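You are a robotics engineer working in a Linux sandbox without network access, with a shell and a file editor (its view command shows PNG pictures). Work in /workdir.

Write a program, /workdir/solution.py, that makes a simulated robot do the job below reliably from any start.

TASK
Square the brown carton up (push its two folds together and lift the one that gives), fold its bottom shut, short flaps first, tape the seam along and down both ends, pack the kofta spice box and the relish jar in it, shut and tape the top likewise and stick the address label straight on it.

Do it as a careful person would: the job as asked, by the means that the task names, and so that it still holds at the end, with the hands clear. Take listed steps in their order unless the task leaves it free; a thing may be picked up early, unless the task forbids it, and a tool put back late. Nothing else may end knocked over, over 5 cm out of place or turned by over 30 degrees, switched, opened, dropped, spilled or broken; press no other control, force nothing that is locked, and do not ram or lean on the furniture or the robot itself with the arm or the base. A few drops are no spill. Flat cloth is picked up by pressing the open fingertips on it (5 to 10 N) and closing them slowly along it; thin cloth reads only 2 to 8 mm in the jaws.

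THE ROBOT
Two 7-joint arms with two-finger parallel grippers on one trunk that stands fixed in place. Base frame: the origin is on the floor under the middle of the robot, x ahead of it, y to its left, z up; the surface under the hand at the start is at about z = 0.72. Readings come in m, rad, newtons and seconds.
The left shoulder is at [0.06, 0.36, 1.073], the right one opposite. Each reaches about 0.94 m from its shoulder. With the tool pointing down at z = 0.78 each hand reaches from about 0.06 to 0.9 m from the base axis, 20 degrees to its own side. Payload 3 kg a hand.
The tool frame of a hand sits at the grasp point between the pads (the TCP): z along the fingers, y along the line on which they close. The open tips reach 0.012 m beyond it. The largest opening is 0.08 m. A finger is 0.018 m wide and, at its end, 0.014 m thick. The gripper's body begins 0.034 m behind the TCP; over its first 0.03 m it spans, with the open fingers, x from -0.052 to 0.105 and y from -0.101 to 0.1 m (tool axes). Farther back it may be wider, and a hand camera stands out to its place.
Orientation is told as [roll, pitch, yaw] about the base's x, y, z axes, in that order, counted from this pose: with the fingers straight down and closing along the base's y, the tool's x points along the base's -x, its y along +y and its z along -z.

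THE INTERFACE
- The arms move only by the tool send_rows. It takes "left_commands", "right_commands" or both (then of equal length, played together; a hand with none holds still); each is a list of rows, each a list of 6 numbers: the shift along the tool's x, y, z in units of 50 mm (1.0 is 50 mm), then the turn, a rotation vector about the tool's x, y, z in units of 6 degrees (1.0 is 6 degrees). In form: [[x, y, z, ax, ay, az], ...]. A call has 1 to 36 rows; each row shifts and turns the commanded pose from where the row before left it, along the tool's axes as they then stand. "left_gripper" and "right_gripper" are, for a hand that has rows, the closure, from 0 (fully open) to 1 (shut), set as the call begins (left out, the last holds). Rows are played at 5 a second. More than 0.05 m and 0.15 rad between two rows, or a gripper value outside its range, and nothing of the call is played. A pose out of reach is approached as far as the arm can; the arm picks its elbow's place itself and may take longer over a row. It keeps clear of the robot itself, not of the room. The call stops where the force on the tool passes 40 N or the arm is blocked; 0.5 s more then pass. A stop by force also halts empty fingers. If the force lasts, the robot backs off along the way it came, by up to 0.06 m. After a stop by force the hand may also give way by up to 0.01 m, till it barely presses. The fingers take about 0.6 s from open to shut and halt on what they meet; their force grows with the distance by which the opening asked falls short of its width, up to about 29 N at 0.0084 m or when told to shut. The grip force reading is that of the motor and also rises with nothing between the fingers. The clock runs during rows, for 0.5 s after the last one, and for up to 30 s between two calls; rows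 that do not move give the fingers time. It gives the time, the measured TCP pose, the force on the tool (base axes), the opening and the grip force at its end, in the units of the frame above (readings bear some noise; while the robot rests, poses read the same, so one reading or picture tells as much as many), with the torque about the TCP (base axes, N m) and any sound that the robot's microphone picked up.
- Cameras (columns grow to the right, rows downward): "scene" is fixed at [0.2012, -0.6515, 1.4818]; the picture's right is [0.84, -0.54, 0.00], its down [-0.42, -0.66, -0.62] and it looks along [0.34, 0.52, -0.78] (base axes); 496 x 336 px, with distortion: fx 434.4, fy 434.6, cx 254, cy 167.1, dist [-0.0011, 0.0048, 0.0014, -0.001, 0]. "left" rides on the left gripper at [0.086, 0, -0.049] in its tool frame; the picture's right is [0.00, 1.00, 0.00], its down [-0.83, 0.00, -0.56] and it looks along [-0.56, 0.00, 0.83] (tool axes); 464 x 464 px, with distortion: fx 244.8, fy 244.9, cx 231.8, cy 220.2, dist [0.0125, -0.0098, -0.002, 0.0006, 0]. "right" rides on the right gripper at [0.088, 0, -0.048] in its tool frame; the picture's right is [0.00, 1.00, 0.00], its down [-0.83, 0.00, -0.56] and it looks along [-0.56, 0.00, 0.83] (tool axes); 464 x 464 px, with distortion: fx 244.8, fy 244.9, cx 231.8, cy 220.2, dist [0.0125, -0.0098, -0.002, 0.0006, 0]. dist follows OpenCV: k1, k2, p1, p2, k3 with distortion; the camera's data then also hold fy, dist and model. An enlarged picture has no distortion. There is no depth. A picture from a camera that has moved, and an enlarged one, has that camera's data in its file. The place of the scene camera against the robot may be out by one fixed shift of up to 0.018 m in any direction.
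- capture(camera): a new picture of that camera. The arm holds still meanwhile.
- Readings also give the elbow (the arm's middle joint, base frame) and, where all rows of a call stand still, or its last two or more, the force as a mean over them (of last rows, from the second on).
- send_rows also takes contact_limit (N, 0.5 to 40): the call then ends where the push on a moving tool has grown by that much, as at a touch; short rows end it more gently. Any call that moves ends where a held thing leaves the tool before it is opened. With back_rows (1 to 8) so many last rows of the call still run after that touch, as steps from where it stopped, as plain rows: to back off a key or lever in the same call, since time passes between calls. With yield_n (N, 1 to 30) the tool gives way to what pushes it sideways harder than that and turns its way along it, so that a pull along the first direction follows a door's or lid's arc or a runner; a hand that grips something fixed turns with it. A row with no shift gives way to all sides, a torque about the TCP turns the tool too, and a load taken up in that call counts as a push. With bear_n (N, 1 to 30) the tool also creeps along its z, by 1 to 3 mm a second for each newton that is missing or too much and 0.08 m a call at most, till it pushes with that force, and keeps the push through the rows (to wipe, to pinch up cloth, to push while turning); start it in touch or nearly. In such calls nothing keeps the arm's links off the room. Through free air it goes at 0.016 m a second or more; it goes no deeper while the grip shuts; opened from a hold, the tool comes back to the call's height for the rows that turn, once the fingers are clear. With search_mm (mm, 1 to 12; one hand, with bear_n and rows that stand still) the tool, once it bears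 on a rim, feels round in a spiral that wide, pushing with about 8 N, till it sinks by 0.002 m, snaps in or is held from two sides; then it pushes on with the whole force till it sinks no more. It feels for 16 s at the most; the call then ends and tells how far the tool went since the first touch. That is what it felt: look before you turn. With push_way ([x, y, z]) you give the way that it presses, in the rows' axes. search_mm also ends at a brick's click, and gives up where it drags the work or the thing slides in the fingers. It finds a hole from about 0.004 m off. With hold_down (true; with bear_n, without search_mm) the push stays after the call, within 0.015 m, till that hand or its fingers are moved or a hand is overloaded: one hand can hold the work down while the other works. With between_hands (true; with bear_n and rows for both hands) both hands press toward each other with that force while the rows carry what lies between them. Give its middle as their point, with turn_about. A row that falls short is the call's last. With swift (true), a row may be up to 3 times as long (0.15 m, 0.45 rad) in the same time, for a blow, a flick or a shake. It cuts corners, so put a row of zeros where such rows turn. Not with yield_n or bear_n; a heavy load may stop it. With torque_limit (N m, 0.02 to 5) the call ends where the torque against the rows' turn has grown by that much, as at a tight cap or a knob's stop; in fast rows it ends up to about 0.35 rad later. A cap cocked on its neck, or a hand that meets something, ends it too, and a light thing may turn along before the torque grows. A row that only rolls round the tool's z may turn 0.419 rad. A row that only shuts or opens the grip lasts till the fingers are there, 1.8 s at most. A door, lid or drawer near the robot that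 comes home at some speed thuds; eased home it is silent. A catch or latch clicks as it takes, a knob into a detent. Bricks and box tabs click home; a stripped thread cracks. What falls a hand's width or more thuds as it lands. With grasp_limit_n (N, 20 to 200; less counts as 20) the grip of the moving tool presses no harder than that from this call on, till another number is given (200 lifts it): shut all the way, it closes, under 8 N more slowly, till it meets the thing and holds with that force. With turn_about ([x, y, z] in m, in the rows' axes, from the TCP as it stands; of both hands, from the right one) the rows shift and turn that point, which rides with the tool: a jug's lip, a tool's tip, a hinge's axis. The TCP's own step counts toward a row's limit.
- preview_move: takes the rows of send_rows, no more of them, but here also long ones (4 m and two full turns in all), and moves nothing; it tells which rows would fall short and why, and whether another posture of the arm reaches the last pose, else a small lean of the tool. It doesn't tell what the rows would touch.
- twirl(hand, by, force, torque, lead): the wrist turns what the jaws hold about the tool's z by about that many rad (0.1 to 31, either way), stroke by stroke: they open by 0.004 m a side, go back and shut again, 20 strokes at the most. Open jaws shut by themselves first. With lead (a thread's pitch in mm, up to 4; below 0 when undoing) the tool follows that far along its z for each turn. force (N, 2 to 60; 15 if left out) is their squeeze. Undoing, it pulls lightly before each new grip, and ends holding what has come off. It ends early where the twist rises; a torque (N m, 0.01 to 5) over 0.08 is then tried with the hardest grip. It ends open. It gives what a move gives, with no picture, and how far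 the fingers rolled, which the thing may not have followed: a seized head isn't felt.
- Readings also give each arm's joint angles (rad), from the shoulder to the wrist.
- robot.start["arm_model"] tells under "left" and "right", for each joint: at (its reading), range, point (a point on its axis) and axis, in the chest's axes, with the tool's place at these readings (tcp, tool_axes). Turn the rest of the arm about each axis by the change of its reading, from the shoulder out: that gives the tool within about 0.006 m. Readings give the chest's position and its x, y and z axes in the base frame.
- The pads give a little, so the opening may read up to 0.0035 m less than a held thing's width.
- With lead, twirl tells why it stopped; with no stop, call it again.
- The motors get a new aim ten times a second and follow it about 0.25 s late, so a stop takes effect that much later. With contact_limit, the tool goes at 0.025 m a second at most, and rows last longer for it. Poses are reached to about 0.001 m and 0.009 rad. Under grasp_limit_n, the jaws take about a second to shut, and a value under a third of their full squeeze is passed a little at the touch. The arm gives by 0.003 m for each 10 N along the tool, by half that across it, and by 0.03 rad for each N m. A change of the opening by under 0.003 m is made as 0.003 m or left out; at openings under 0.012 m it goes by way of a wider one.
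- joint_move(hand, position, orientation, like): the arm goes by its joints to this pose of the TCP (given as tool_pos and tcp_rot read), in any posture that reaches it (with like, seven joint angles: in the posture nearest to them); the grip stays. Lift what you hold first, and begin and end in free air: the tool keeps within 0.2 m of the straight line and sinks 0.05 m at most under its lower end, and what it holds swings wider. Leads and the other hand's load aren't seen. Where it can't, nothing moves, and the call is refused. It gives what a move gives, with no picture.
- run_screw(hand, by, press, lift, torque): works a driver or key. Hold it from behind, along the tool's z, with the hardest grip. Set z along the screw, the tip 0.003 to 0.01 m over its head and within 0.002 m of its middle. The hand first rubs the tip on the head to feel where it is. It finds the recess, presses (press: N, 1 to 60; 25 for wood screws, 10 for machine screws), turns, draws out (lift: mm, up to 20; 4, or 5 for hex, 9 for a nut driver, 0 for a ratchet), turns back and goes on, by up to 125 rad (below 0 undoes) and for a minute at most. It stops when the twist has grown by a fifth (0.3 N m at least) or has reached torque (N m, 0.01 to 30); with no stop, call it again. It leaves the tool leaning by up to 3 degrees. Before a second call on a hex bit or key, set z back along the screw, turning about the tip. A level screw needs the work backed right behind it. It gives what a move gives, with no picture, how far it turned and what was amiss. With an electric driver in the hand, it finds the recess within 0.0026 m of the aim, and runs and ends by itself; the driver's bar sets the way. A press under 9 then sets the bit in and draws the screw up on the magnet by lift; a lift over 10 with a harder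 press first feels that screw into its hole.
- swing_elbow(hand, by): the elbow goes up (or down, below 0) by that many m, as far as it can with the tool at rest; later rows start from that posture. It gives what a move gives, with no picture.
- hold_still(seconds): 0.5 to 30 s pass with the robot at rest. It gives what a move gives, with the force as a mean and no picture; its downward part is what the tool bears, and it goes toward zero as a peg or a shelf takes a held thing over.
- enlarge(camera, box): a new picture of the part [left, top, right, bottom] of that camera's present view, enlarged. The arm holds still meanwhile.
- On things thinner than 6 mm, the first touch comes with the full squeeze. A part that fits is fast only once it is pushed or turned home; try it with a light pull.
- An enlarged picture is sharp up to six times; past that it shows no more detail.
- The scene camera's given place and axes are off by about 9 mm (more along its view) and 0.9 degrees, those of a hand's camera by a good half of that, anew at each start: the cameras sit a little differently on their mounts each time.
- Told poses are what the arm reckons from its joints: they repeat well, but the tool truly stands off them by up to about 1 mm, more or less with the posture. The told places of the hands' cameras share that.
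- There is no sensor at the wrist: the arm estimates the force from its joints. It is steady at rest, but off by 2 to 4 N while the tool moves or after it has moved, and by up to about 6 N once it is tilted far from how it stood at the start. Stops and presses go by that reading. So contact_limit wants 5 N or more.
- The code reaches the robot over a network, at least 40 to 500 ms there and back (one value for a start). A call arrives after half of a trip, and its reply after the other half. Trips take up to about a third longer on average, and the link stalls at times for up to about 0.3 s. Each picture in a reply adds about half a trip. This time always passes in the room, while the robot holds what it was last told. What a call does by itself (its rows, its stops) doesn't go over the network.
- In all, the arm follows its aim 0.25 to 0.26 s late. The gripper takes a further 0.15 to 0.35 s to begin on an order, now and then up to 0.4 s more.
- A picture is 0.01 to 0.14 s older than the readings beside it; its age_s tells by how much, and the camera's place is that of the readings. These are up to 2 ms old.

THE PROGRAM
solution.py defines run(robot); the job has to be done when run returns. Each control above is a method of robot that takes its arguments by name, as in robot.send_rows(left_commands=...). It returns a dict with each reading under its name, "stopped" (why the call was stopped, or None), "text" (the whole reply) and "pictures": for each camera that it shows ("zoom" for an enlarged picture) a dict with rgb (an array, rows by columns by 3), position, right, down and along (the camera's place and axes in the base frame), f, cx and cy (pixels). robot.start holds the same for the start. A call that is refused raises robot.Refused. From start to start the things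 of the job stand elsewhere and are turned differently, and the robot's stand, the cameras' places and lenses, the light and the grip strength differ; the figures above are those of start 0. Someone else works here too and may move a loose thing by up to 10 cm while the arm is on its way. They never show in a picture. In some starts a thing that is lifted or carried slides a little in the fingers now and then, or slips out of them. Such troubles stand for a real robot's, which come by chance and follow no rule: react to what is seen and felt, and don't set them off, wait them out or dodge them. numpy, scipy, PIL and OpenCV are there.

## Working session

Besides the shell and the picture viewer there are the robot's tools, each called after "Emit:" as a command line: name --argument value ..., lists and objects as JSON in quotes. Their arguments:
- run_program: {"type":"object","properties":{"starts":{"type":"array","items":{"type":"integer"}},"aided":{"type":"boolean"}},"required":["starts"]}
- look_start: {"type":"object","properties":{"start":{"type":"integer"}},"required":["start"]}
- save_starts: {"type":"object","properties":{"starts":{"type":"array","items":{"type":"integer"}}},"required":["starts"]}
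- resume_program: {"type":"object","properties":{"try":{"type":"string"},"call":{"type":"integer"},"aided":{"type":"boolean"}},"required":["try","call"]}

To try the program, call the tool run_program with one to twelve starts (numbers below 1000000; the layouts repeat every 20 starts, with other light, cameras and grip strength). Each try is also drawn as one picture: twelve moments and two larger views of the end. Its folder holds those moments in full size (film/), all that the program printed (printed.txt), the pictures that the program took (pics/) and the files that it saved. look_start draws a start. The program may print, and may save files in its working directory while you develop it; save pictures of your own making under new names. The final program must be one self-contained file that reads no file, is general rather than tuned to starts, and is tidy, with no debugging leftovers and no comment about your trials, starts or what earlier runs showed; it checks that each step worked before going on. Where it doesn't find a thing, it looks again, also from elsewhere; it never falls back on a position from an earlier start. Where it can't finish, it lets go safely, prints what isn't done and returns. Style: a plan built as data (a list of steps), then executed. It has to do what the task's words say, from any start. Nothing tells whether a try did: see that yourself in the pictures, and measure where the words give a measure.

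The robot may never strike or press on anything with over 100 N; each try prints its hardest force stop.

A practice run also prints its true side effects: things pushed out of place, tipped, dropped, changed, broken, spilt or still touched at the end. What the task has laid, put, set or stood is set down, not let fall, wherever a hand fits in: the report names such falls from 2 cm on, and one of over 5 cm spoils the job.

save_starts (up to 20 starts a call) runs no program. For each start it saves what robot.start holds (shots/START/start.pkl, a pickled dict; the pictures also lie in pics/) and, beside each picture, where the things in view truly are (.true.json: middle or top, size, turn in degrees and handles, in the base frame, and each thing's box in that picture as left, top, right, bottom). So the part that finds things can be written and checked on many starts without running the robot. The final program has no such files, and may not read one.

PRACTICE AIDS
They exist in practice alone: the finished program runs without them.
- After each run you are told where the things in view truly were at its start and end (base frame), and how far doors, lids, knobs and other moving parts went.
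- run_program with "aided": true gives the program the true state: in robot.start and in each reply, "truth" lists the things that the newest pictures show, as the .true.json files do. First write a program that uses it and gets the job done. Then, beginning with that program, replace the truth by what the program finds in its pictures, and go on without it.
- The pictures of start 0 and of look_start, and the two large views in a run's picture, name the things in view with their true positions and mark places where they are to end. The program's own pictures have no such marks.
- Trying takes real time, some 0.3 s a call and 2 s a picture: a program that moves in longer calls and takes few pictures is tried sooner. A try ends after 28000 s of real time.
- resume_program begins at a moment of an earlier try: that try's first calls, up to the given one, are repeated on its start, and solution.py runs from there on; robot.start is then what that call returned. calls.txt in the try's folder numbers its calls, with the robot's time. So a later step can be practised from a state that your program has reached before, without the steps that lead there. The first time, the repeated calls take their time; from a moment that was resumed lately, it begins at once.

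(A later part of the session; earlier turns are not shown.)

```bash
cd /workdir; cat dev/base.py; ls dev runs
```

```text
import numpy as np, cv2, pickle, time
from scipy.spatial.transform import Rotation as Rot
from PIL import Image
np.set_printoptions(precision=4, suppress=True, linewidth=200)
R0 = np.diag([-1.0, 1.0, -1.0])
def V(*a): return np.array(a, float)
def unit(v): v=np.asarray(v,float); return v/np.linalg.norm(v)
def rot(axis, deg): return Rot.from_rotvec(unit(axis)*np.radians(deg)).as_matrix()
X,Y,Z = np.eye(3)
def rpy_to_R(r): return Rot.from_euler('xyz', r).as_matrix() @ R0
def R_to_rpy(R): return Rot.from_matrix(R @ R0.T).as_euler('xyz')
def frame(z, x=None, y=None):
    z=unit(z)
    if x is not None:
        x=unit(np.asarray(x,float)-z*np.dot(x,z)); y=np.cross(z,x)
    else:
        y=unit(np.asarray(y,float)-z*np.dot(y,z)); x=np.cross(y,z)
    return np.column_stack([x,y,z])
def down(yaw=0): return rot(Z,yaw)@R0
class Bot:
    def __init__(s, robot):
        s.r=robot; s.last=robot.start; s.truth={}; s.note(robot.start); s.n=0; s.cmd={h:s.pose(h) for h in ('left','right')}
    def note(s, o):
        if 'left_tool_pos' in o: s.last=o
        t=o.get('truth')
        if t:
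            if isinstance(t,dict): t=t.get('things',t)
            for x in t: s.truth[x['name']]=x
        return o
    def pose(s,h): return V(*s.last[h+'_tool_pos']), rpy_to_R(s.last[h+'_tcp_rot'])
    def force(s,h): return V(*s.last[h+'_wrist_force'])
    def rows(s, start, way, step=0.04, turn=8.0):
        p,R=start; out=[]
        for q,Q in way:
            Q=R if Q is None else Q
            rv=Rot.from_matrix(R.T@Q).as_rotvec()
            n=max(1,int(np.ceil(max(np.linalg.norm(q-p)/step, np.degrees(np.linalg.norm(rv))/turn)-1e-9)))
            d=(q-p)/n; dR=Rot.from_rotvec(rv/n).as_matrix()
            for i in range(n):
                out.append(list(R.T@d/0.05)+list(np.degrees(rv/n)/6)); R=R@dR
            p=q
        return [[float(v) for v in r] for r in out]
    def go(s, h, way, grip=None, step=0.04, turn=8.0, pad=0, **kw):
        if isinstance(way,tuple): way=[way]
        way=[(q,(s.cmd[h][1] if Q is None else Q)) for q,Q in way]
        rows=s.rows(s.cmd[h], way, step, turn)+[[0.0]*6]*pad; s.cmd[h]=way[-1]
        while rows:
            a={h+'_commands':rows[:36]}; rows=rows[36:]
            if grip is not None: a[h+'_gripper']=grip
            o=s.note(s.r.send_rows(**a,**kw))
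            if o['stopped']: print('  stopped',h,o['stopped'][:110]); s.cmd[h]=s.pose(h); break
        return o
    def shot(s, cam, name=None, box=None):
        o=s.note(s.r.capture(camera=cam) if box is None else s.r.enlarge(camera=cam, box=box))
        p=o['pictures'][cam if box is None else 'zoom']
        if name:
            Image.fromarray(p['rgb']).save(name+'.png'); pickle.dump((p,dict(s.truth)),open(name+'.pkl','wb'))
        return p
CAM_P=V(0.087,0,-0.0485); CAM_R=np.column_stack([V(0,1,0),V(-0.8265,0,-0.563),V(-0.563,0,0.8265)])
def cam_pose(eye, target, right):
    a=unit(target-eye); r=unit(right-a*np.dot(right,a)); d=np.cross(a,r)
    R=np.column_stack([r,d,a])@CAM_R.T
    return eye-R@CAM_P, R
def project(p, P):
    P=np.atleast_2d(P)-p['position']; z=P@p['along']
    return np.column_stack([p['cx']+p['f']*(P@p['right'])/z, p['cy']+p.get('fy',p['f'])*(P@p['down'])/z])
def zoom_at(b, cam, P, half, name):
    p=b.shot(cam); u,v=project(p,P)[0]; d=np.dot(P-p['position'],p['along']); r=half*p['f']/d
    H,W=p['rgb'].shape[:2]; r=min(r,H/2-1); u=np.clip(u,r,W-r); v=np.clip(v,r,H-r)
    return b.shot(cam,name,[int(u-r),int(v-r),int(u+r),int(v+r)])
def go2(b, L, Rr, gl=None, gr=None, step=0.04, turn=8.0, pad=0, **kw):
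    """L and Rr: equally long lists of waypoints, played together."""
    if isinstance(L,tuple): L=[L]; Rr=[Rr]
    cur=b.cmd; rows={'left':[],'right':[]}
    for wl,wr in zip(L,Rr):
        w={'left':wl,'right':wr}
        for h in w:
            if w[h] is None: w[h]=cur[h]
            if w[h][1] is None: w[h]=(w[h][0],cur[h][1])
        n=max(len(b.rows(cur[h],[w[h]],step,turn)) for h in w)
        for h in w:
            p,R=cur[h]; q,Q=w[h]; rv=Rot.from_matrix(R.T@Q).as_rotvec()
            way=[(p+(q-p)*k/n,R@Rot.from_rotvec(rv*k/n).as_matrix()) for k in range(1,n+1)]
            rows[h]+=b.rows(cur[h],way,1,90); cur[h]=w[h]
    for h in rows: rows[h]+=[[0.0]*6]*pad
    while rows['left']:
        a={h+'_commands':rows[h][:36] for h in rows}; rows={h:rows[h][36:] for h in rows}
        if gl is not None: a['left_gripper']=gl
        if gr is not None: a['right_gripper']=gr
        o=b.note(b.r.send_rows(**a,**kw))
        if o['stopped']: print('  stopped2',o['stopped'][:110]); b.cmd={h:b.pose(h) for h in rows}; break
    return o
def st(b,tag=''):
    T=b.truth; c=T.get('brown carton',{})
    f=lambda n: T.get('brown carton '+n,{}).get('now')
    print(f"{tag} t={b.last['time']} L{b.pose('left')[0]} F{b.force('left')} w{b.last['left_width']} R{b.pose('right')[0]} F{b.force('right')} w{b.last['right_width']}\n     c={c.get('centre')} yaw {c.get('yaw')} tilt {c.get('tilt')} walls l,r {f('left wall')},{f('right wall')} bot l,r,f,b",[f(s+' bottom flap') for s in('left','right','front','back')],'top',[f(s+' top flap') for s in('left','right','front','back')])
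def s1(b,tag=''):
    T=b.truth; c=T.get('brown carton',{})
    f=lambda n: T.get('brown carton '+n,{}).get('now')
    print(f"{tag} L{b.pose('left')[0]} F{b.force('left')} R{b.pose('right')[0]} F{b.force('right')} c={c.get('centre')} y{c.get('yaw')} t{c.get('tilt')} w{f('left wall')}")

def jm(b,h,p,R,like=None):
    kw={} if like is None else {'like':[float(v) for v in like]}
    o=b.note(b.r.joint_move(hand=h,position=[float(v) for v in p],orientation=[float(v) for v in R_to_rpy(R)],**kw)); b.cmd[h]=b.pose(h); return o
def hand(a,tilt):
    t=np.radians(tilt); return frame(-Z*np.cos(t)+a*np.sin(t),x=-a)
def tcp(corner,R): return corner-R@V(-0.009,0,0.012)
def fl(b,tag=''):
    T=b.truth; c=T.get('brown carton',{})
    f=lambda n: T.get('brown carton '+n,{}).get('now')
    print(tag,f"c={c.get('centre')} y{c.get('yaw')} t{c.get('tilt')} w{f('left wall')} bot lrfb",[f(s+' bottom flap') for s in('left','right','front','back')],'top',[f(s+' top flap') for s in('left','right','front','back')],'FL',b.force('left'),'FR',b.force('right'))
ROLLER=V(0.1412,-0.0502,0); RR_=0.0123
def pick_gun(b,u=-0.045):
    b.go('right',(V(0.52,-0.58,1.0),down())); b.shot('right')
    g=b.truth['red tape gun']; c=V(*g['centre']); Rg=rot(Z,g['yaw'])
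    p=c+Rg@V(u,-0.0172,0); R=Rg@R0
    b.go('right',[(p+Z*0.12,R),(p+Z*0.03,R)],grip=0.3); b.go('right',(p-Z*0.003,R),step=0.015,pad=1)
    b.go('right',(p-Z*0.003,R),grip=1.0,pad=4)
    p,R=b.pose('right'); b.gun=(R.T@(c+Rg@ROLLER-p), R.T@Rg)
    print('gripped',b.last['right_width'],b.last['right_finger_force'])
def gun_pose(b,roller,Rg):
    R=Rg@b.gun[1].T; return roller-R@b.gun[0],R
def gunR(travel,phi):
    """handle phi degrees up from the horizontal travel direction"""
    t=unit(travel); f=np.radians(phi); u=-(t*np.cos(f)+Z*np.sin(f)); v=-t*np.sin(f)+Z*np.cos(f)
    return np.column_stack([u,v,np.cross(u,v)])
def gs(b,tag=''):
    p,R=b.pose('right'); g=b.truth.get('red tape gun',{}); Rg=R@b.gun[1]; ro=p+R@b.gun[0]
    print(tag,'roller',ro,'F',b.force('right'),'T',V(*b.last['right_torque']),'w',b.last['right_width'],'dc',(Rg.T@(V(*g['centre'])-(ro-Rg@ROLLER))).round(3),g['yaw'],g['tilt'],[l for l in b.last['text'].split('\n') if 'sound' in l or 'heard' in l])
def square(b, top=140, log=True):
    T=b.truth
    c=V(*T['brown carton']['centre']); c[2]=0.72; a=rot(Z,T['brown carton']['yaw'])@X
    RL=hand(a,5); w=0.05
    HL=c-a*0.11+Z*0.0035; HR=c+a*0.11+Z*0.0035
    def left(th,d):
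        t=np.radians(th); p=tcp(c-a*(0.1105-d)+Z*0.0025,RL)
        s=(0.059-0.0035*np.cos(t))/np.sin(t); y=-s*np.cos(t)+0.0035*np.sin(t)+0.048
        if th>45 and y-d>(HL-p)@a: p=p+a*((HL-p)@a-(y-d))
        return p,RL
    def right(th,d,dz):
        t=np.radians(th); tau=np.radians(np.interp(th,[8,25],[5,14]))
        zt=-np.sin(tau)*a-np.cos(tau)*Z; yo=np.cos(tau)*a-np.sin(tau)*Z
        C=HR+0.15*(np.cos(t)*a+np.sin(t)*Z); n=np.sin(t)*a-np.cos(t)*Z
        zo=C[2]+0.0035+dz-w*np.sin(tau)
        E=C+0.0035*n; drop=max(E[2]-zo,0)
        off=-drop*min(np.tan(tau),1/np.tan(t))
        Po=E+a*(off-d); Po[2]=zo
        return Po-0.012*zt-w/2*yo, frame(zt,y=-yo)
    pl,pr=left(2,-0.01),right(2,-0.01,0.001)
    go2(b,[(pl[0]+Z*0.05,RL),pl],[(pr[0]+Z*0.05,pr[1]),pr],gl=0.3,gr=1-w/0.08,step=0.02,pad=1)
    b.shot('left'); b.shot('right')
    go2(b,left(2,0.013),right(2,0.013,0.001),step=0.003,pad=2); s1(b,'push')
    D=lambda th: np.interp(th,[4,12,20,30,45],[0.013,0.008,0.004,0.002,0.001])
    DZ=lambda th: np.interp(th,[60,85],[0.001,-0.004])
    last=2
    for th in (8,20,45,60,75,90):
        ts=np.linspace(last,th,6)[1:]
        go2(b,[left(t,D(t)) for t in ts],[right(t,D(t),DZ(t)) for t in ts],step=0.006,pad=2); last=th
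        s1(b,f'arc {th}')
    p,R=b.cmd['left']; b.go('left',[(p-a*0.02+Z*0.05,R),(p-a*0.1+Z*0.2,R)]); s1(b,'left away')
    for th in (110,130,top,120,100,90,80):
        ts=np.linspace(last,th,6)[1:]
        b.go('right',[right(t,0,-0.004 if th>last else 0.0) for t in ts],step=0.008,pad=2); last=th
        s1(b,f'arc {th}')
        if th==top: b.shot('scene','sq_top')
    p,R=b.cmd['right']; b.go('right',(p+a*0.02+Z*0.08,R)); b.shot('scene','sq_end'); fl(b,'squared')
dev:
base.py
e1.py
e2.py
e3.py
e4.py
e5.py
e6.py
e7.py
e8.py
e9.py
mont.py
ortho.py

runs:
002_start4
003_start17
004_start4
005_start10
006_start10
007_start1
008_start1
009_start1
010_start1
011_start1
012_start1
013_start1
014_start6
015_start1
```

```bash
cd /workdir; cat shots/1/*/*.true.json 2>/dev/null | head -100; ls shots/1 shots/1/*; cat runs/015_start1/printed.txt | tail -60
```

```text
{"time_s": 0.0, "things": [{"name": "brown carton", "centre": [0.55, -0.175, 0.722], "size": [0.22, 0.101, 0.004], "yaw": -90.0, "tilt": 0, "foot_top_z": [0.72, 0.723], "box": [59, 118, 90, 192]}, {"name": "kofta spice box", "centre": [0.508, 0.16, 0.74], "size": [0.085, 0.045, 0.04], "yaw": 68.0, "tilt": 0, "foot_top_z": [0.72, 0.76], "box": [201, 96, 284, 167]}, {"name": "brown carton inside", "top": [0.505, -0.175, 0.798], "size": [0.208, 0.138], "yaw": -90.0}, {"name": "relish jar", "centre": [0.414, 0.169, 0.752], "size": [0.052, 0.052, 0.064], "yaw": 52.0, "tilt": 0, "foot_top_z": [0.72, 0.784], "box": [227, -8, 287, 67]}, {"name": "address label", "centre": [0.645, 0.08, 0.795], "size": [0.076, 0.114, 0.0], "yaw": -90.0, "tilt": 0, "foot_top_z": [0.794, 0.796], "box": [144, 211, 211, 277]}, {"name": "brown carton back wall", "centre": [0.55, -0.325, 0.731], "moves": "turns", "axis": [-1.0, 0.0, 0.0], "pivot":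 [0.55, -0.435, 0.729], "now": 178.0, "shut_open": [90.0, 0.0]}, {"name": "brown carton left wall", "centre": [0.55, -0.14, 0.728], "moves": "turns", "axis": [-1.0, 0.0, 0.0], "pivot": [0.55, -0.215, 0.729], "now": 2.0, "shut_open": [90.0, 0.0], "box": [-20, 122, 87, 192]}, {"name": "brown carton back top flap", "centre": [0.639, -0.325, 0.731], "handles": [[0.668, -0.325, 0.731]], "moves": "turns", "axis": [0.0, 1.0, 0.0], "pivot": [0.601, -0.325, 0.731], "now": 0.0, "shut_open": [90.0, 0.0], "box": [-20, 194, 8, 236]}, {"name": "brown carton front top flap", "centre": [0.639, -0.175, 0.722], "handles": [[0.669, -0.175, 0.722]], "moves": "turns", "axis": [0.0, -1.0, 0.0], "pivot": [0.601, -0.175, 0.722], "now": 0.0, "shut_open": [90.0, 0.0], "box": [-17, 192, 101, 232]}, {"name": "brown carton left top flap", "centre": [0.635, -0.14, 0.728], "handles": [[0.665, -0.14, 0.728]], "moves": "turns", "axis": [0.0, 1.0, -0.03], "pivot": [0.597, -0.14, 0.728], "now": 0.0, "shut_open": [90.0, 0.0], "box": [-17, 190, 101, 233]}, {"name": "brown carton back bottom flap", "centre": [0.461, -0.325, 0.731], "handles": [[0.431, -0.361, 0.731]], "moves": "turns", "axis": [0.0, -1.0, 0.0], "pivot": [0.499, -0.325, 0.731], "now": 0.0, "shut_open": [90.0, 0.0]}, {"name": "brown carton front bottom flap", "centre": [0.461, -0.175, 0.722], "handles": [[0.431, -0.14, 0.722]], "moves": "turns", "axis": [0.0, 1.0, 0.0], "pivot": [0.499, -0.175, 0.722], "now": 0.0, "shut_open": [90.0, 0.0], "box": [-20, 44, 61, 119]}, {"name": "label feeder", "centre": [0.671, 0.08, 0.757], "size": [0.12, 0.118, 0.075], "yaw": -90.0, "tilt": 0, "foot_top_z": [0.72, 0.795], "box": [134, 203, 227, 288]}, {"name": "brown carton left bottom flap", "centre": [0.465, -0.14, 0.728], "handles": [[0.435, -0.164, 0.729]],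 "moves": "turns", "axis": [0.0, -1.0, 0.03], "pivot": [0.503, -0.14, 0.728], "now": 0.0, "shut_open": [90.0, 0.0], "box": [-20, 48, 60, 123]}, {"name": "brown carton right bottom flap", "centre": [0.465, -0.36, 0.724], "handles": [[0.435, -0.336, 0.724]], "moves": "turns", "axis": [0.0, 1.0, -0.03], "pivot": [0.503, -0.36, 0.724], "now": -0.0, "shut_open": [90.0, 0.0]}, {"name": "leaflet", "centre": [0.899, -0.25, 0.853], "size": [0.42, 0.193, 0.265], "yaw": -90.0, "tilt": 0, "foot_top_z": [0.72, 0.985], "box": [-20, 283, 152, 437]}]}{"time_s": 0.0, "things": [{"name": "brown carton", "centre": [0.55, -0.175, 0.722], "size": [0.22, 0.101, 0.004], "yaw": -90.0, "tilt": 0, "foot_top_z": [0.72, 0.723]}, {"name": "kofta spice box", "centre": [0.508, 0.16, 0.74], "size": [0.085, 0.045, 0.04], "yaw": 68.0, "tilt": 0, "foot_top_z": [0.72, 0.76]}, {"name": "brown carton inside", "top": [0.505, -0.175, 0.798], "size": [0.208, 0.138], "yaw": -90.0}, {"name": "relish jar", "centre": [0.414, 0.169, 0.752], "size": [0.052, 0.052, 0.064], "yaw": 52.0, "tilt": 0, "foot_top_z": [0.72, 0.784]}, {"name": "address label", "centre": [0.645, 0.08, 0.795], "size": [0.076, 0.114, 0.0], "yaw": -90.0, "tilt": 0, "foot_top_z": [0.794, 0.796], "box": [439, 178, 485, 251]}, {"name": "brown carton back wall", "centre": [0.55, -0.325, 0.731], "moves": "turns", "axis": [-1.0, 0.0, 0.0], "pivot": [0.55, -0.435, 0.729], "now": 178.0, "shut_open": [90.0, 0.0], "box": [42, 68, 250, 162]}, {"name": "brown carton left wall", "centre": [0.55, -0.14, 0.728], "moves": "turns", "axis": [-1.0, 0.0, 0.0], "pivot": [0.55, -0.215, 0.729], "now": 2.0, "shut_open": [90.0, 0.0], "box": [246, 73, 385, 160]}, {"name": "brown carton back top flap", "centre": [0.639, -0.325, 0.731], "handles": [[0.668, -0.325, 0.731]], "moves":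 "turns", "axis": [0.0, 1.0, 0.0], "pivot": [0.601, -0.325, 0.731], "now": 0.0, "shut_open": [90.0, 0.0], "box": [79, 161, 243, 211]}, {"name": "brown carton front top flap", "centre": [0.639, -0.175, 0.722], "handles": [[0.669, -0.175, 0.722]], "moves": "turns", "axis": [0.0, -1.0, 0.0], "pivot": [0.601, -0.175, 0.722], "now": 0.0, "shut_open": [90.0, 0.0], "box": [242, 160, 341, 208]}, {"name": "brown carton left top flap", "centre": [0.635, -0.14, 0.728], "handles": [[0.665, -0.14, 0.728]], "moves": "turns", "axis": [0.0, 1.0, -0.03], "pivot": [0.597, -0.14, 0.728], "now": 0.0, "shut_open": [90.0, 0.0], "box": [246, 157, 357, 209]}, {"name": "brown carton back bottom flap", "centre": [0.461, -0.325, 0.731], "handles": [[0.431, -0.361, 0.731]], "moves": "turns", "axis": [0.0, -1.0, 0.0], "pivot": [0.499, -0.325, 0.731], "now": 0.0, "shut_open": [90.0, 0.0], "box": [10, -30, 250, 71]}, {"name": "brown carton front bottom flap", "centre": [0.461, -0.175, 0.722], "handles": [[0.431, -0.14, 0.722]], "moves": "turns", "axis": [0.0, 1.0, 0.0], "pivot": [0.499, -0.175, 0.722], "now": 0.0, "shut_open": [90.0, 0.0], "box": [246, -26, 410, 70]}, {"name": "label feeder", "centre": [0.671, 0.08, 0.757], "size": [0.12, 0.118, 0.075], "yaw": -90.0, "tilt": 0, "foot_top_z": [0.72, 0.795], "box": [387, 172, 485, 266]}, {"name": "brown carton left bottom flap", "centre": [0.465, -0.14, 0.728], "handles": [[0.435, -0.164, 0.729]], "moves": "turns", "axis": [0.0, -1.0, 0.03], "pivot": [0.503, -0.14, 0.728], "now": 0.0, "shut_open": [90.0, 0.0], "box": [251, -23, 410, 75]}, {"name": "brown carton right bottom flap", "centre": [0.465, -0.36, 0.724], "handles": [[0.435, -0.336, 0.724]], "moves": "turns", "axis": [0.0, 1.0, -0.03], "pivot": [0.503, -0.36, 0.724], "now": -0.0, "shut_open": [90.0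, 0.0]}, {"name": "leaflet", "centre": [0.899, -0.25, 0.853], "size": [0.42, 0.193, 0.265], "yaw": -90.0, "tilt": 0, "foot_top_z": [0.72, 0.985], "box": [65, 267, 374, 446]}]}{"time_s": 0.0, "things": [{"name": "brown carton", "centre": [0.55, -0.175, 0.722], "size": [0.22, 0.101, 0.004], "yaw": -90.0, "tilt": 0, "foot_top_z": [0.72, 0.723]}, {"name": "kofta spice box", "centre": [0.508, 0.16, 0.74], "size": [0.085, 0.045, 0.04], "yaw": 68.0, "tilt": 0, "foot_top_z": [0.72, 0.76], "box": [194, 115, 210, 142]}, {"name": "brown carton inside", "top": [0.505, -0.175, 0.798], "size": [0.208, 0.138], "yaw": -90.0}, {"name": "relish jar", "centre": [0.414, 0.169, 0.752], "size": [0.052, 0.052, 0.064], "yaw": 52.0, "tilt": 0, "foot_top_z": [0.72, 0.784], "box": [163, 120, 183, 144]}, {"name": "address label", "centre": [0.645, 0.08, 0.795], "size": [0.076, 0.114, 0.0], "yaw": -90.0, "tilt": 0, "foot_top_z": [0.794, 0.796], "box": [228, 115, 259, 131]}, {"name": "brown carton back wall", "centre": [0.55, -0.325, 0.731], "moves": "turns", "axis": [-1.0, 0.0, 0.0], "pivot": [0.55, -0.435, 0.729], "now": 178.0, "shut_open": [90.0, 0.0], "box": [247, 204, 325, 294]}, {"name": "brown carton left wall", "centre": [0.55, -0.14, 0.728], "moves": "turns", "axis": [-1.0, 0.0, 0.0], "pivot": [0.55, -0.215, 0.729], "now": 2.0, "shut_open": [90.0, 0.0], "box": [227, 169, 279, 218]}, {"name": "brown carton back top flap", "centre": [0.639, -0.325, 0.731], "handles": [[0.668, -0.325, 0.731]], "moves": "turns", "axis": [0.0, 1.0, 0.0], "pivot": [0.601, -0.325, 0.731], "now": 0.0, "shut_open": [90.0, 0.0], "box": [282, 196, 351, 273]}, {"name": "brown carton front top flap", "centre": [0.639, -0.175, 0.722], "handles": [[0.669, -0.175, 0.722]], "moves": "turns", "axis": [0.0, -1.0, 0.0], "pivot":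 [0.601, -0.175, 0.722], "now": 0.0, "shut_open": [90.0, 0.0], "box": [279, 161, 304, 205]}, {"name": "brown carton left top flap", "centre": [0.635, -0.14, 0.728], "handles": [[0.665, -0.14, 0.728]], "moves": "turns", "axis": [0.0, 1.0, -0.03], "pivot": [0.597, -0.14, 0.728], "now": 0.0, "shut_open": [90.0, 0.0], "box": [256, 161, 303, 204]}, {"name": "brown carton back bottom flap", "centre": [0.461, -0.325, 0.731], "handles": [[0.431, -0.361, 0.731]], "moves": "turns", "axis": [0.0, -1.0, 0.0], "pivot": [0.499, -0.325, 0.731], "now": 0.0, "shut_open": [90.0, 0.0], "box": [221, 219, 287, 307]}, {"name": "brown carton front bottom flap", "centre": [0.461, -0.175, 0.722], "handles": [[0.431, -0.14, 0.722]], "moves": "turns", "axis": [0.0, 1.0, 0.0], "pivot": [0.499, -0.175, 0.722], "now": 0.0, "shut_open": [90.0, 0.0], "box": [202, 190, 247, 253]}, {"name": "label feeder", "centre": [0.671, 0.08, 0.757], "size": [0.12, 0.118, 0.075], "yaw": -90.0, "tilt": 0, "foot_top_z": [0.72, 0.795], "box": [239, 128, 273, 148]}, {"name": "brown carton left bottom flap", "centre": [0.465, -0.14, 0.728], "handles": [[0.435, -0.164, 0.729]], "moves": "turns", "axis": [0.0, -1.0, 0.03], "pivot": [0.503, -0.14, 0.728], "now": 0.0, "shut_open": [90.0, 0.0], "box": [204, 180, 248, 228]}, {"name": "brown carton right bottom flap", "centre": [0.465, -0.36, 0.724], "handles": [[0.435, -0.336, 0.724]], "moves": "turns", "axis": [0.0, 1.0, -0.03], "pivot": [0.503, -0.36, 0.724], "now": -0.0, "shut_open": [90.0, 0.0], "box": [259, 292, 287, 307]}, {"name": "leaflet", "centre": [0.899, -0.25, 0.853], "size": [0.42, 0.193, 0.265], "yaw": -90.0, "tilt": 0, "foot_top_z": [0.72, 0.985], "box": [316, 60, 497, 251]}]}shots/1/start.pkl

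shots/1:
pics
start.pkl

shots/1/pics:
000_left.json
000_left.png
000_left.true.json
000_right.json
000_right.png
000_right.true.json
000_scene.json
000_scene.png
000_scene.true.json
push L[ 0.5515 -0.056   0.7327] F[-3.1 25.8  6.1] R[ 0.5507 -0.408   0.7435] F[  0.  -25.3   0.5] c=[0.549, -0.175, 0.722] y-90.0 t0 w2.1
arc 8 L[ 0.5516 -0.0561  0.7327] F[-0.8 19.9  4.6] R[ 0.5516 -0.4072  0.7595] F[ -0.2 -18.5   1. ] c=[0.55, -0.175, 0.722] y-90.0 t0 w8.3
arc 20 L[ 0.5509 -0.0548  0.7329] F[-0.2  7.6  1.2] R[ 0.5508 -0.4034  0.7869] F[-0.1 -9.1  0.5] c=[0.549, -0.174, 0.722] y-90.0 t0 w18.1
arc 45 L[ 0.5509 -0.053   0.733 ] F[-0.4  4.9  0.9] R[ 0.5515 -0.3727  0.8413] F[-0.9 -9.3  4.1] c=[0.549, -0.173, 0.722] y-90.0 t0 w42.0
arc 60 L[ 0.5501 -0.0464  0.7331] F[1.3 3.  0.1] R[ 0.5513 -0.3409  0.8645] F[-1.  -6.2  3.9] c=[0.549, -0.168, 0.722] y-90.0 t0 w55.3
arc 75 L[ 0.5511 -0.0294  0.7364] F[-0.4  4.3  4.9] R[ 0.5514 -0.3063  0.8806] F[ -3.9 -10.9  11.5] c=[0.549, -0.164, 0.722] y-90.0 t0 w68.7
arc 90 L[ 0.5512 -0.0124  0.7353] F[0.5 6.9 5.3] R[ 0.5519 -0.2697  0.8896] F[ -7.8 -11.3  27.5] c=[0.549, -0.164, 0.722] y-90.0 t0 w83.2
left away L[0.5503 0.0847 0.9334] F[-0.8 -0.2 -0.8] R[ 0.5524 -0.2683  0.8899] F[-7.  -6.7 28.2] c=[0.55, -0.164, 0.722] y-89.0 t0 w83.8
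  stopped right stopped in row 10 (right hand): the force on the tool passed its limit at 40 N (the readings are from after th
arc 110 L[0.5511 0.0847 0.9325] F[ 0.3  0.5 -1.6] R[ 0.5535 -0.2282  0.8909] F[-1.8  0.   8.8] c=[0.551, -0.151, 0.722] y-89.0 t0 w94.1
  stopped right stopped in row 4 (right hand): the force on the tool passed its limit at 48 N (the readings are from after the
arc 130 L[0.5512 0.0849 0.9325] F[-0.2 -0.1 -0.5] R[ 0.5549 -0.2152  0.8903] F[-0.4 -1.2  9.2] c=[0.552, -0.14, 0.722] y-89.0 t0 w95.6
  stopped right stopped in row 5 (right hand): the force on the tool passed its limit at 48 N (the readings are from after the
arc 140 L[0.5513 0.0852 0.9325] F[ 0.   0.9 -1.2] R[ 0.5557 -0.1994  0.8892] F[-0.4 -1.4  5.9] c=[0.553, -0.13, 0.722] y-89.0 t0 w98.5
  stopped right stopped in row 4 (right hand): the force on the tool passed its limit at 49 N (the readings are from after the
arc 120 L[0.5514 0.0851 0.9324] F[-0.6  0.1 -0.3] R[ 0.5567 -0.1855  0.8865] F[ 1.9  0.1 10.4] c=[0.554, -0.128, 0.722] y-89.0 t0 w103.6
  stopped right stopped in row 5 (right hand): the force on the tool passed its limit at 49 N (the readings are from after the
arc 100 L[0.551  0.0845 0.9325] F[-0.6  0.4 -0.5] R[ 0.5571 -0.2001  0.8895] F[-1.1 -1.  10.2] c=[0.554, -0.124, 0.722] y-89.0 t0 w96.8
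arc 90 L[0.5512 0.0847 0.9324] F[ 0.6  0.4 -0.6] R[ 0.5497 -0.2666  0.8798] F[-0.3 -0.3 -0.1] c=[0.548, -0.106, 0.722] y-90.0 t0 w48.1
arc 80 L[0.5511 0.0846 0.9324] F[ 0.7  0.4 -0.5] R[ 0.5495 -0.2906  0.8774] F[-0.8  0.7  2. ] c=[0.548, -0.106, 0.722] y-90.0 t0 w48.1
squared c=[0.548, -0.106, 0.722] y-90.0 t0 w48.1 bot lrfb [0.0, -0.0, 1.3, 0.0] top [0.0, -0.0, 0.3, 0.0] FL [ 0.3 -0.1 -1. ] FR [-0.9  0.5  0.3]
```

```bash
cd /workdir; ls runs/002_start4 runs/003_start17 runs/004_start4 runs/005_start10 runs/006_start10 runs/015_start1 runs/015_start1/film; cat dev/mont.py; cat dev/ortho.py; ls
```

```text
runs/002_start4:
pics

runs/003_start17:
calls.txt
film
film.png
gun0.pkl
gun0.png
gun0z.pkl
gun0z.png
leaf.pkl
leaf.png
leaf0.pkl
leaf0.png
leaf1.pkl
leaf1.png
leaf2.pkl
leaf2.png
leaf3.pkl
leaf3.png
leaf4.pkl
leaf4.png
pics
printed.txt
solution.py

runs/004_start4:
calls.txt
film
film.png
g0.pkl
g0.png
g1.pkl
g1.png
g2.pkl
g2.png
g3.pkl
g3.png
g4.pkl
g4.png
l0.pkl
l0.png
l1.pkl
l1.png
l2.pkl
l2.png
pics
printed.txt
solution.py

runs/005_start10:
calls.txt
film
film.png
pics
printed.txt
s0l.pkl
s0l.png
s0r.pkl
s0r.png
s1.pkl
s1.png
s2_1.pkl
s2_1.png
s2_3.pkl
s2_3.png
s2_5.pkl
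s2_5.png
s2_7.pkl
s2_7.png
s3.pkl
s3.png
solution.py

runs/006_start10:
calls.txt
film
film.png
pics
printed.txt
s2_1.pkl
s2_1.png
s2_3.pkl
s2_3.png
s2_5.pkl
s2_5.png
s2_7.pkl
s2_7.png
s3.pkl
s3.png
solution.py

runs/015_start1:
calls.txt
film
film.png
pics
printed.txt
solution.py
sq_end.pkl
sq_end.png
sq_top.pkl
sq_top.png

runs/015_start1/film:
00_0s.png
01_8s.png
02_16s.png
03_16s.png
04_22s.png
05_28s.png
06_34s.png
07_34s.png
08_41s.png
09_41s.png
10_44s.png
11_44s.png
import sys
from PIL import Image
out=sys.argv[1]; cols=int(sys.argv[2]); sc=float(sys.argv[3]); fs=sys.argv[4:]
ims=[Image.open(f).convert('RGB') for f in fs]
ims=[i.resize((int(i.width*sc),int(i.height*sc)),Image.LANCZOS) for i in ims]
w=max(i.width for i in ims); h=max(i.height for i in ims)
W=Image.new('RGB',(w*min(cols,len(ims)),h*((len(ims)+cols-1)//cols)))
for k,i in enumerate(ims): W.paste(i,((k%cols)*w,(k//cols)*h))
W.save(out)
from base import *
def ortho(p, origin, ex, ey, xr, yr, res=0.0005):
    xs=np.arange(xr[0],xr[1],res); ys=np.arange(yr[1],yr[0],-res)
    G=origin+xs[None,:,None]*ex+ys[:,None,None]*ey
    uv=project(p,G.reshape(-1,3)).reshape(len(ys),len(xs),2).astype(np.float32)
    return cv2.remap(p['rgb'],uv[...,0],uv[...,1],cv2.INTER_CUBIC)
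def grid(im,xr,yr,res,step=0.01):
    im=im.copy()
    for x in np.arange(np.ceil(xr[0]/step)*step,xr[1],step):
        u=int(round((x-xr[0])/res)); im[::4,min(u,im.shape[1]-1)]=(0,255,255)
        if round(x/step)%2==0: cv2.putText(im,f'{x*1000:.0f}',(u+2,12),0,0.4,(255,255,0),1)
    for y in np.arange(np.ceil(yr[0]/step)*step,yr[1],step):
        v=int(round((yr[1]-y)/res)); im[min(v,im.shape[0]-1),::4]=(0,255,255)
        cv2.putText(im,f'{y*1000:.0f}',(2,v-2),0,0.4,(255,255,0),1)
    return im
dev
m0.png
m1.png
pics
runs
shots
solution.py
start0
```

View /workdir/start0/pics/000_scene.png

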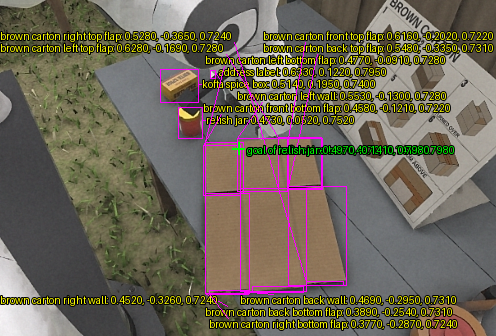

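```bash
cd /workdir; python dev/mont.py m0.png 3 1.3 runs/004_start4/l0.png runs/004_start4/l1.png runs/004_start4/l2.png runs/003_start17/leaf.png runs/003_start17/leaf0.png runs/003_start17/leaf1.png; python dev/mont.py m1.png 3 1.3 runs/004_start4/g0.png runs/004_start4/g1.png runs/004_start4/g2.png runs/004_start4/g3.png runs/004_start4/g4.png runs/003_start17/gun0z.png
```

```text
(no output)
```

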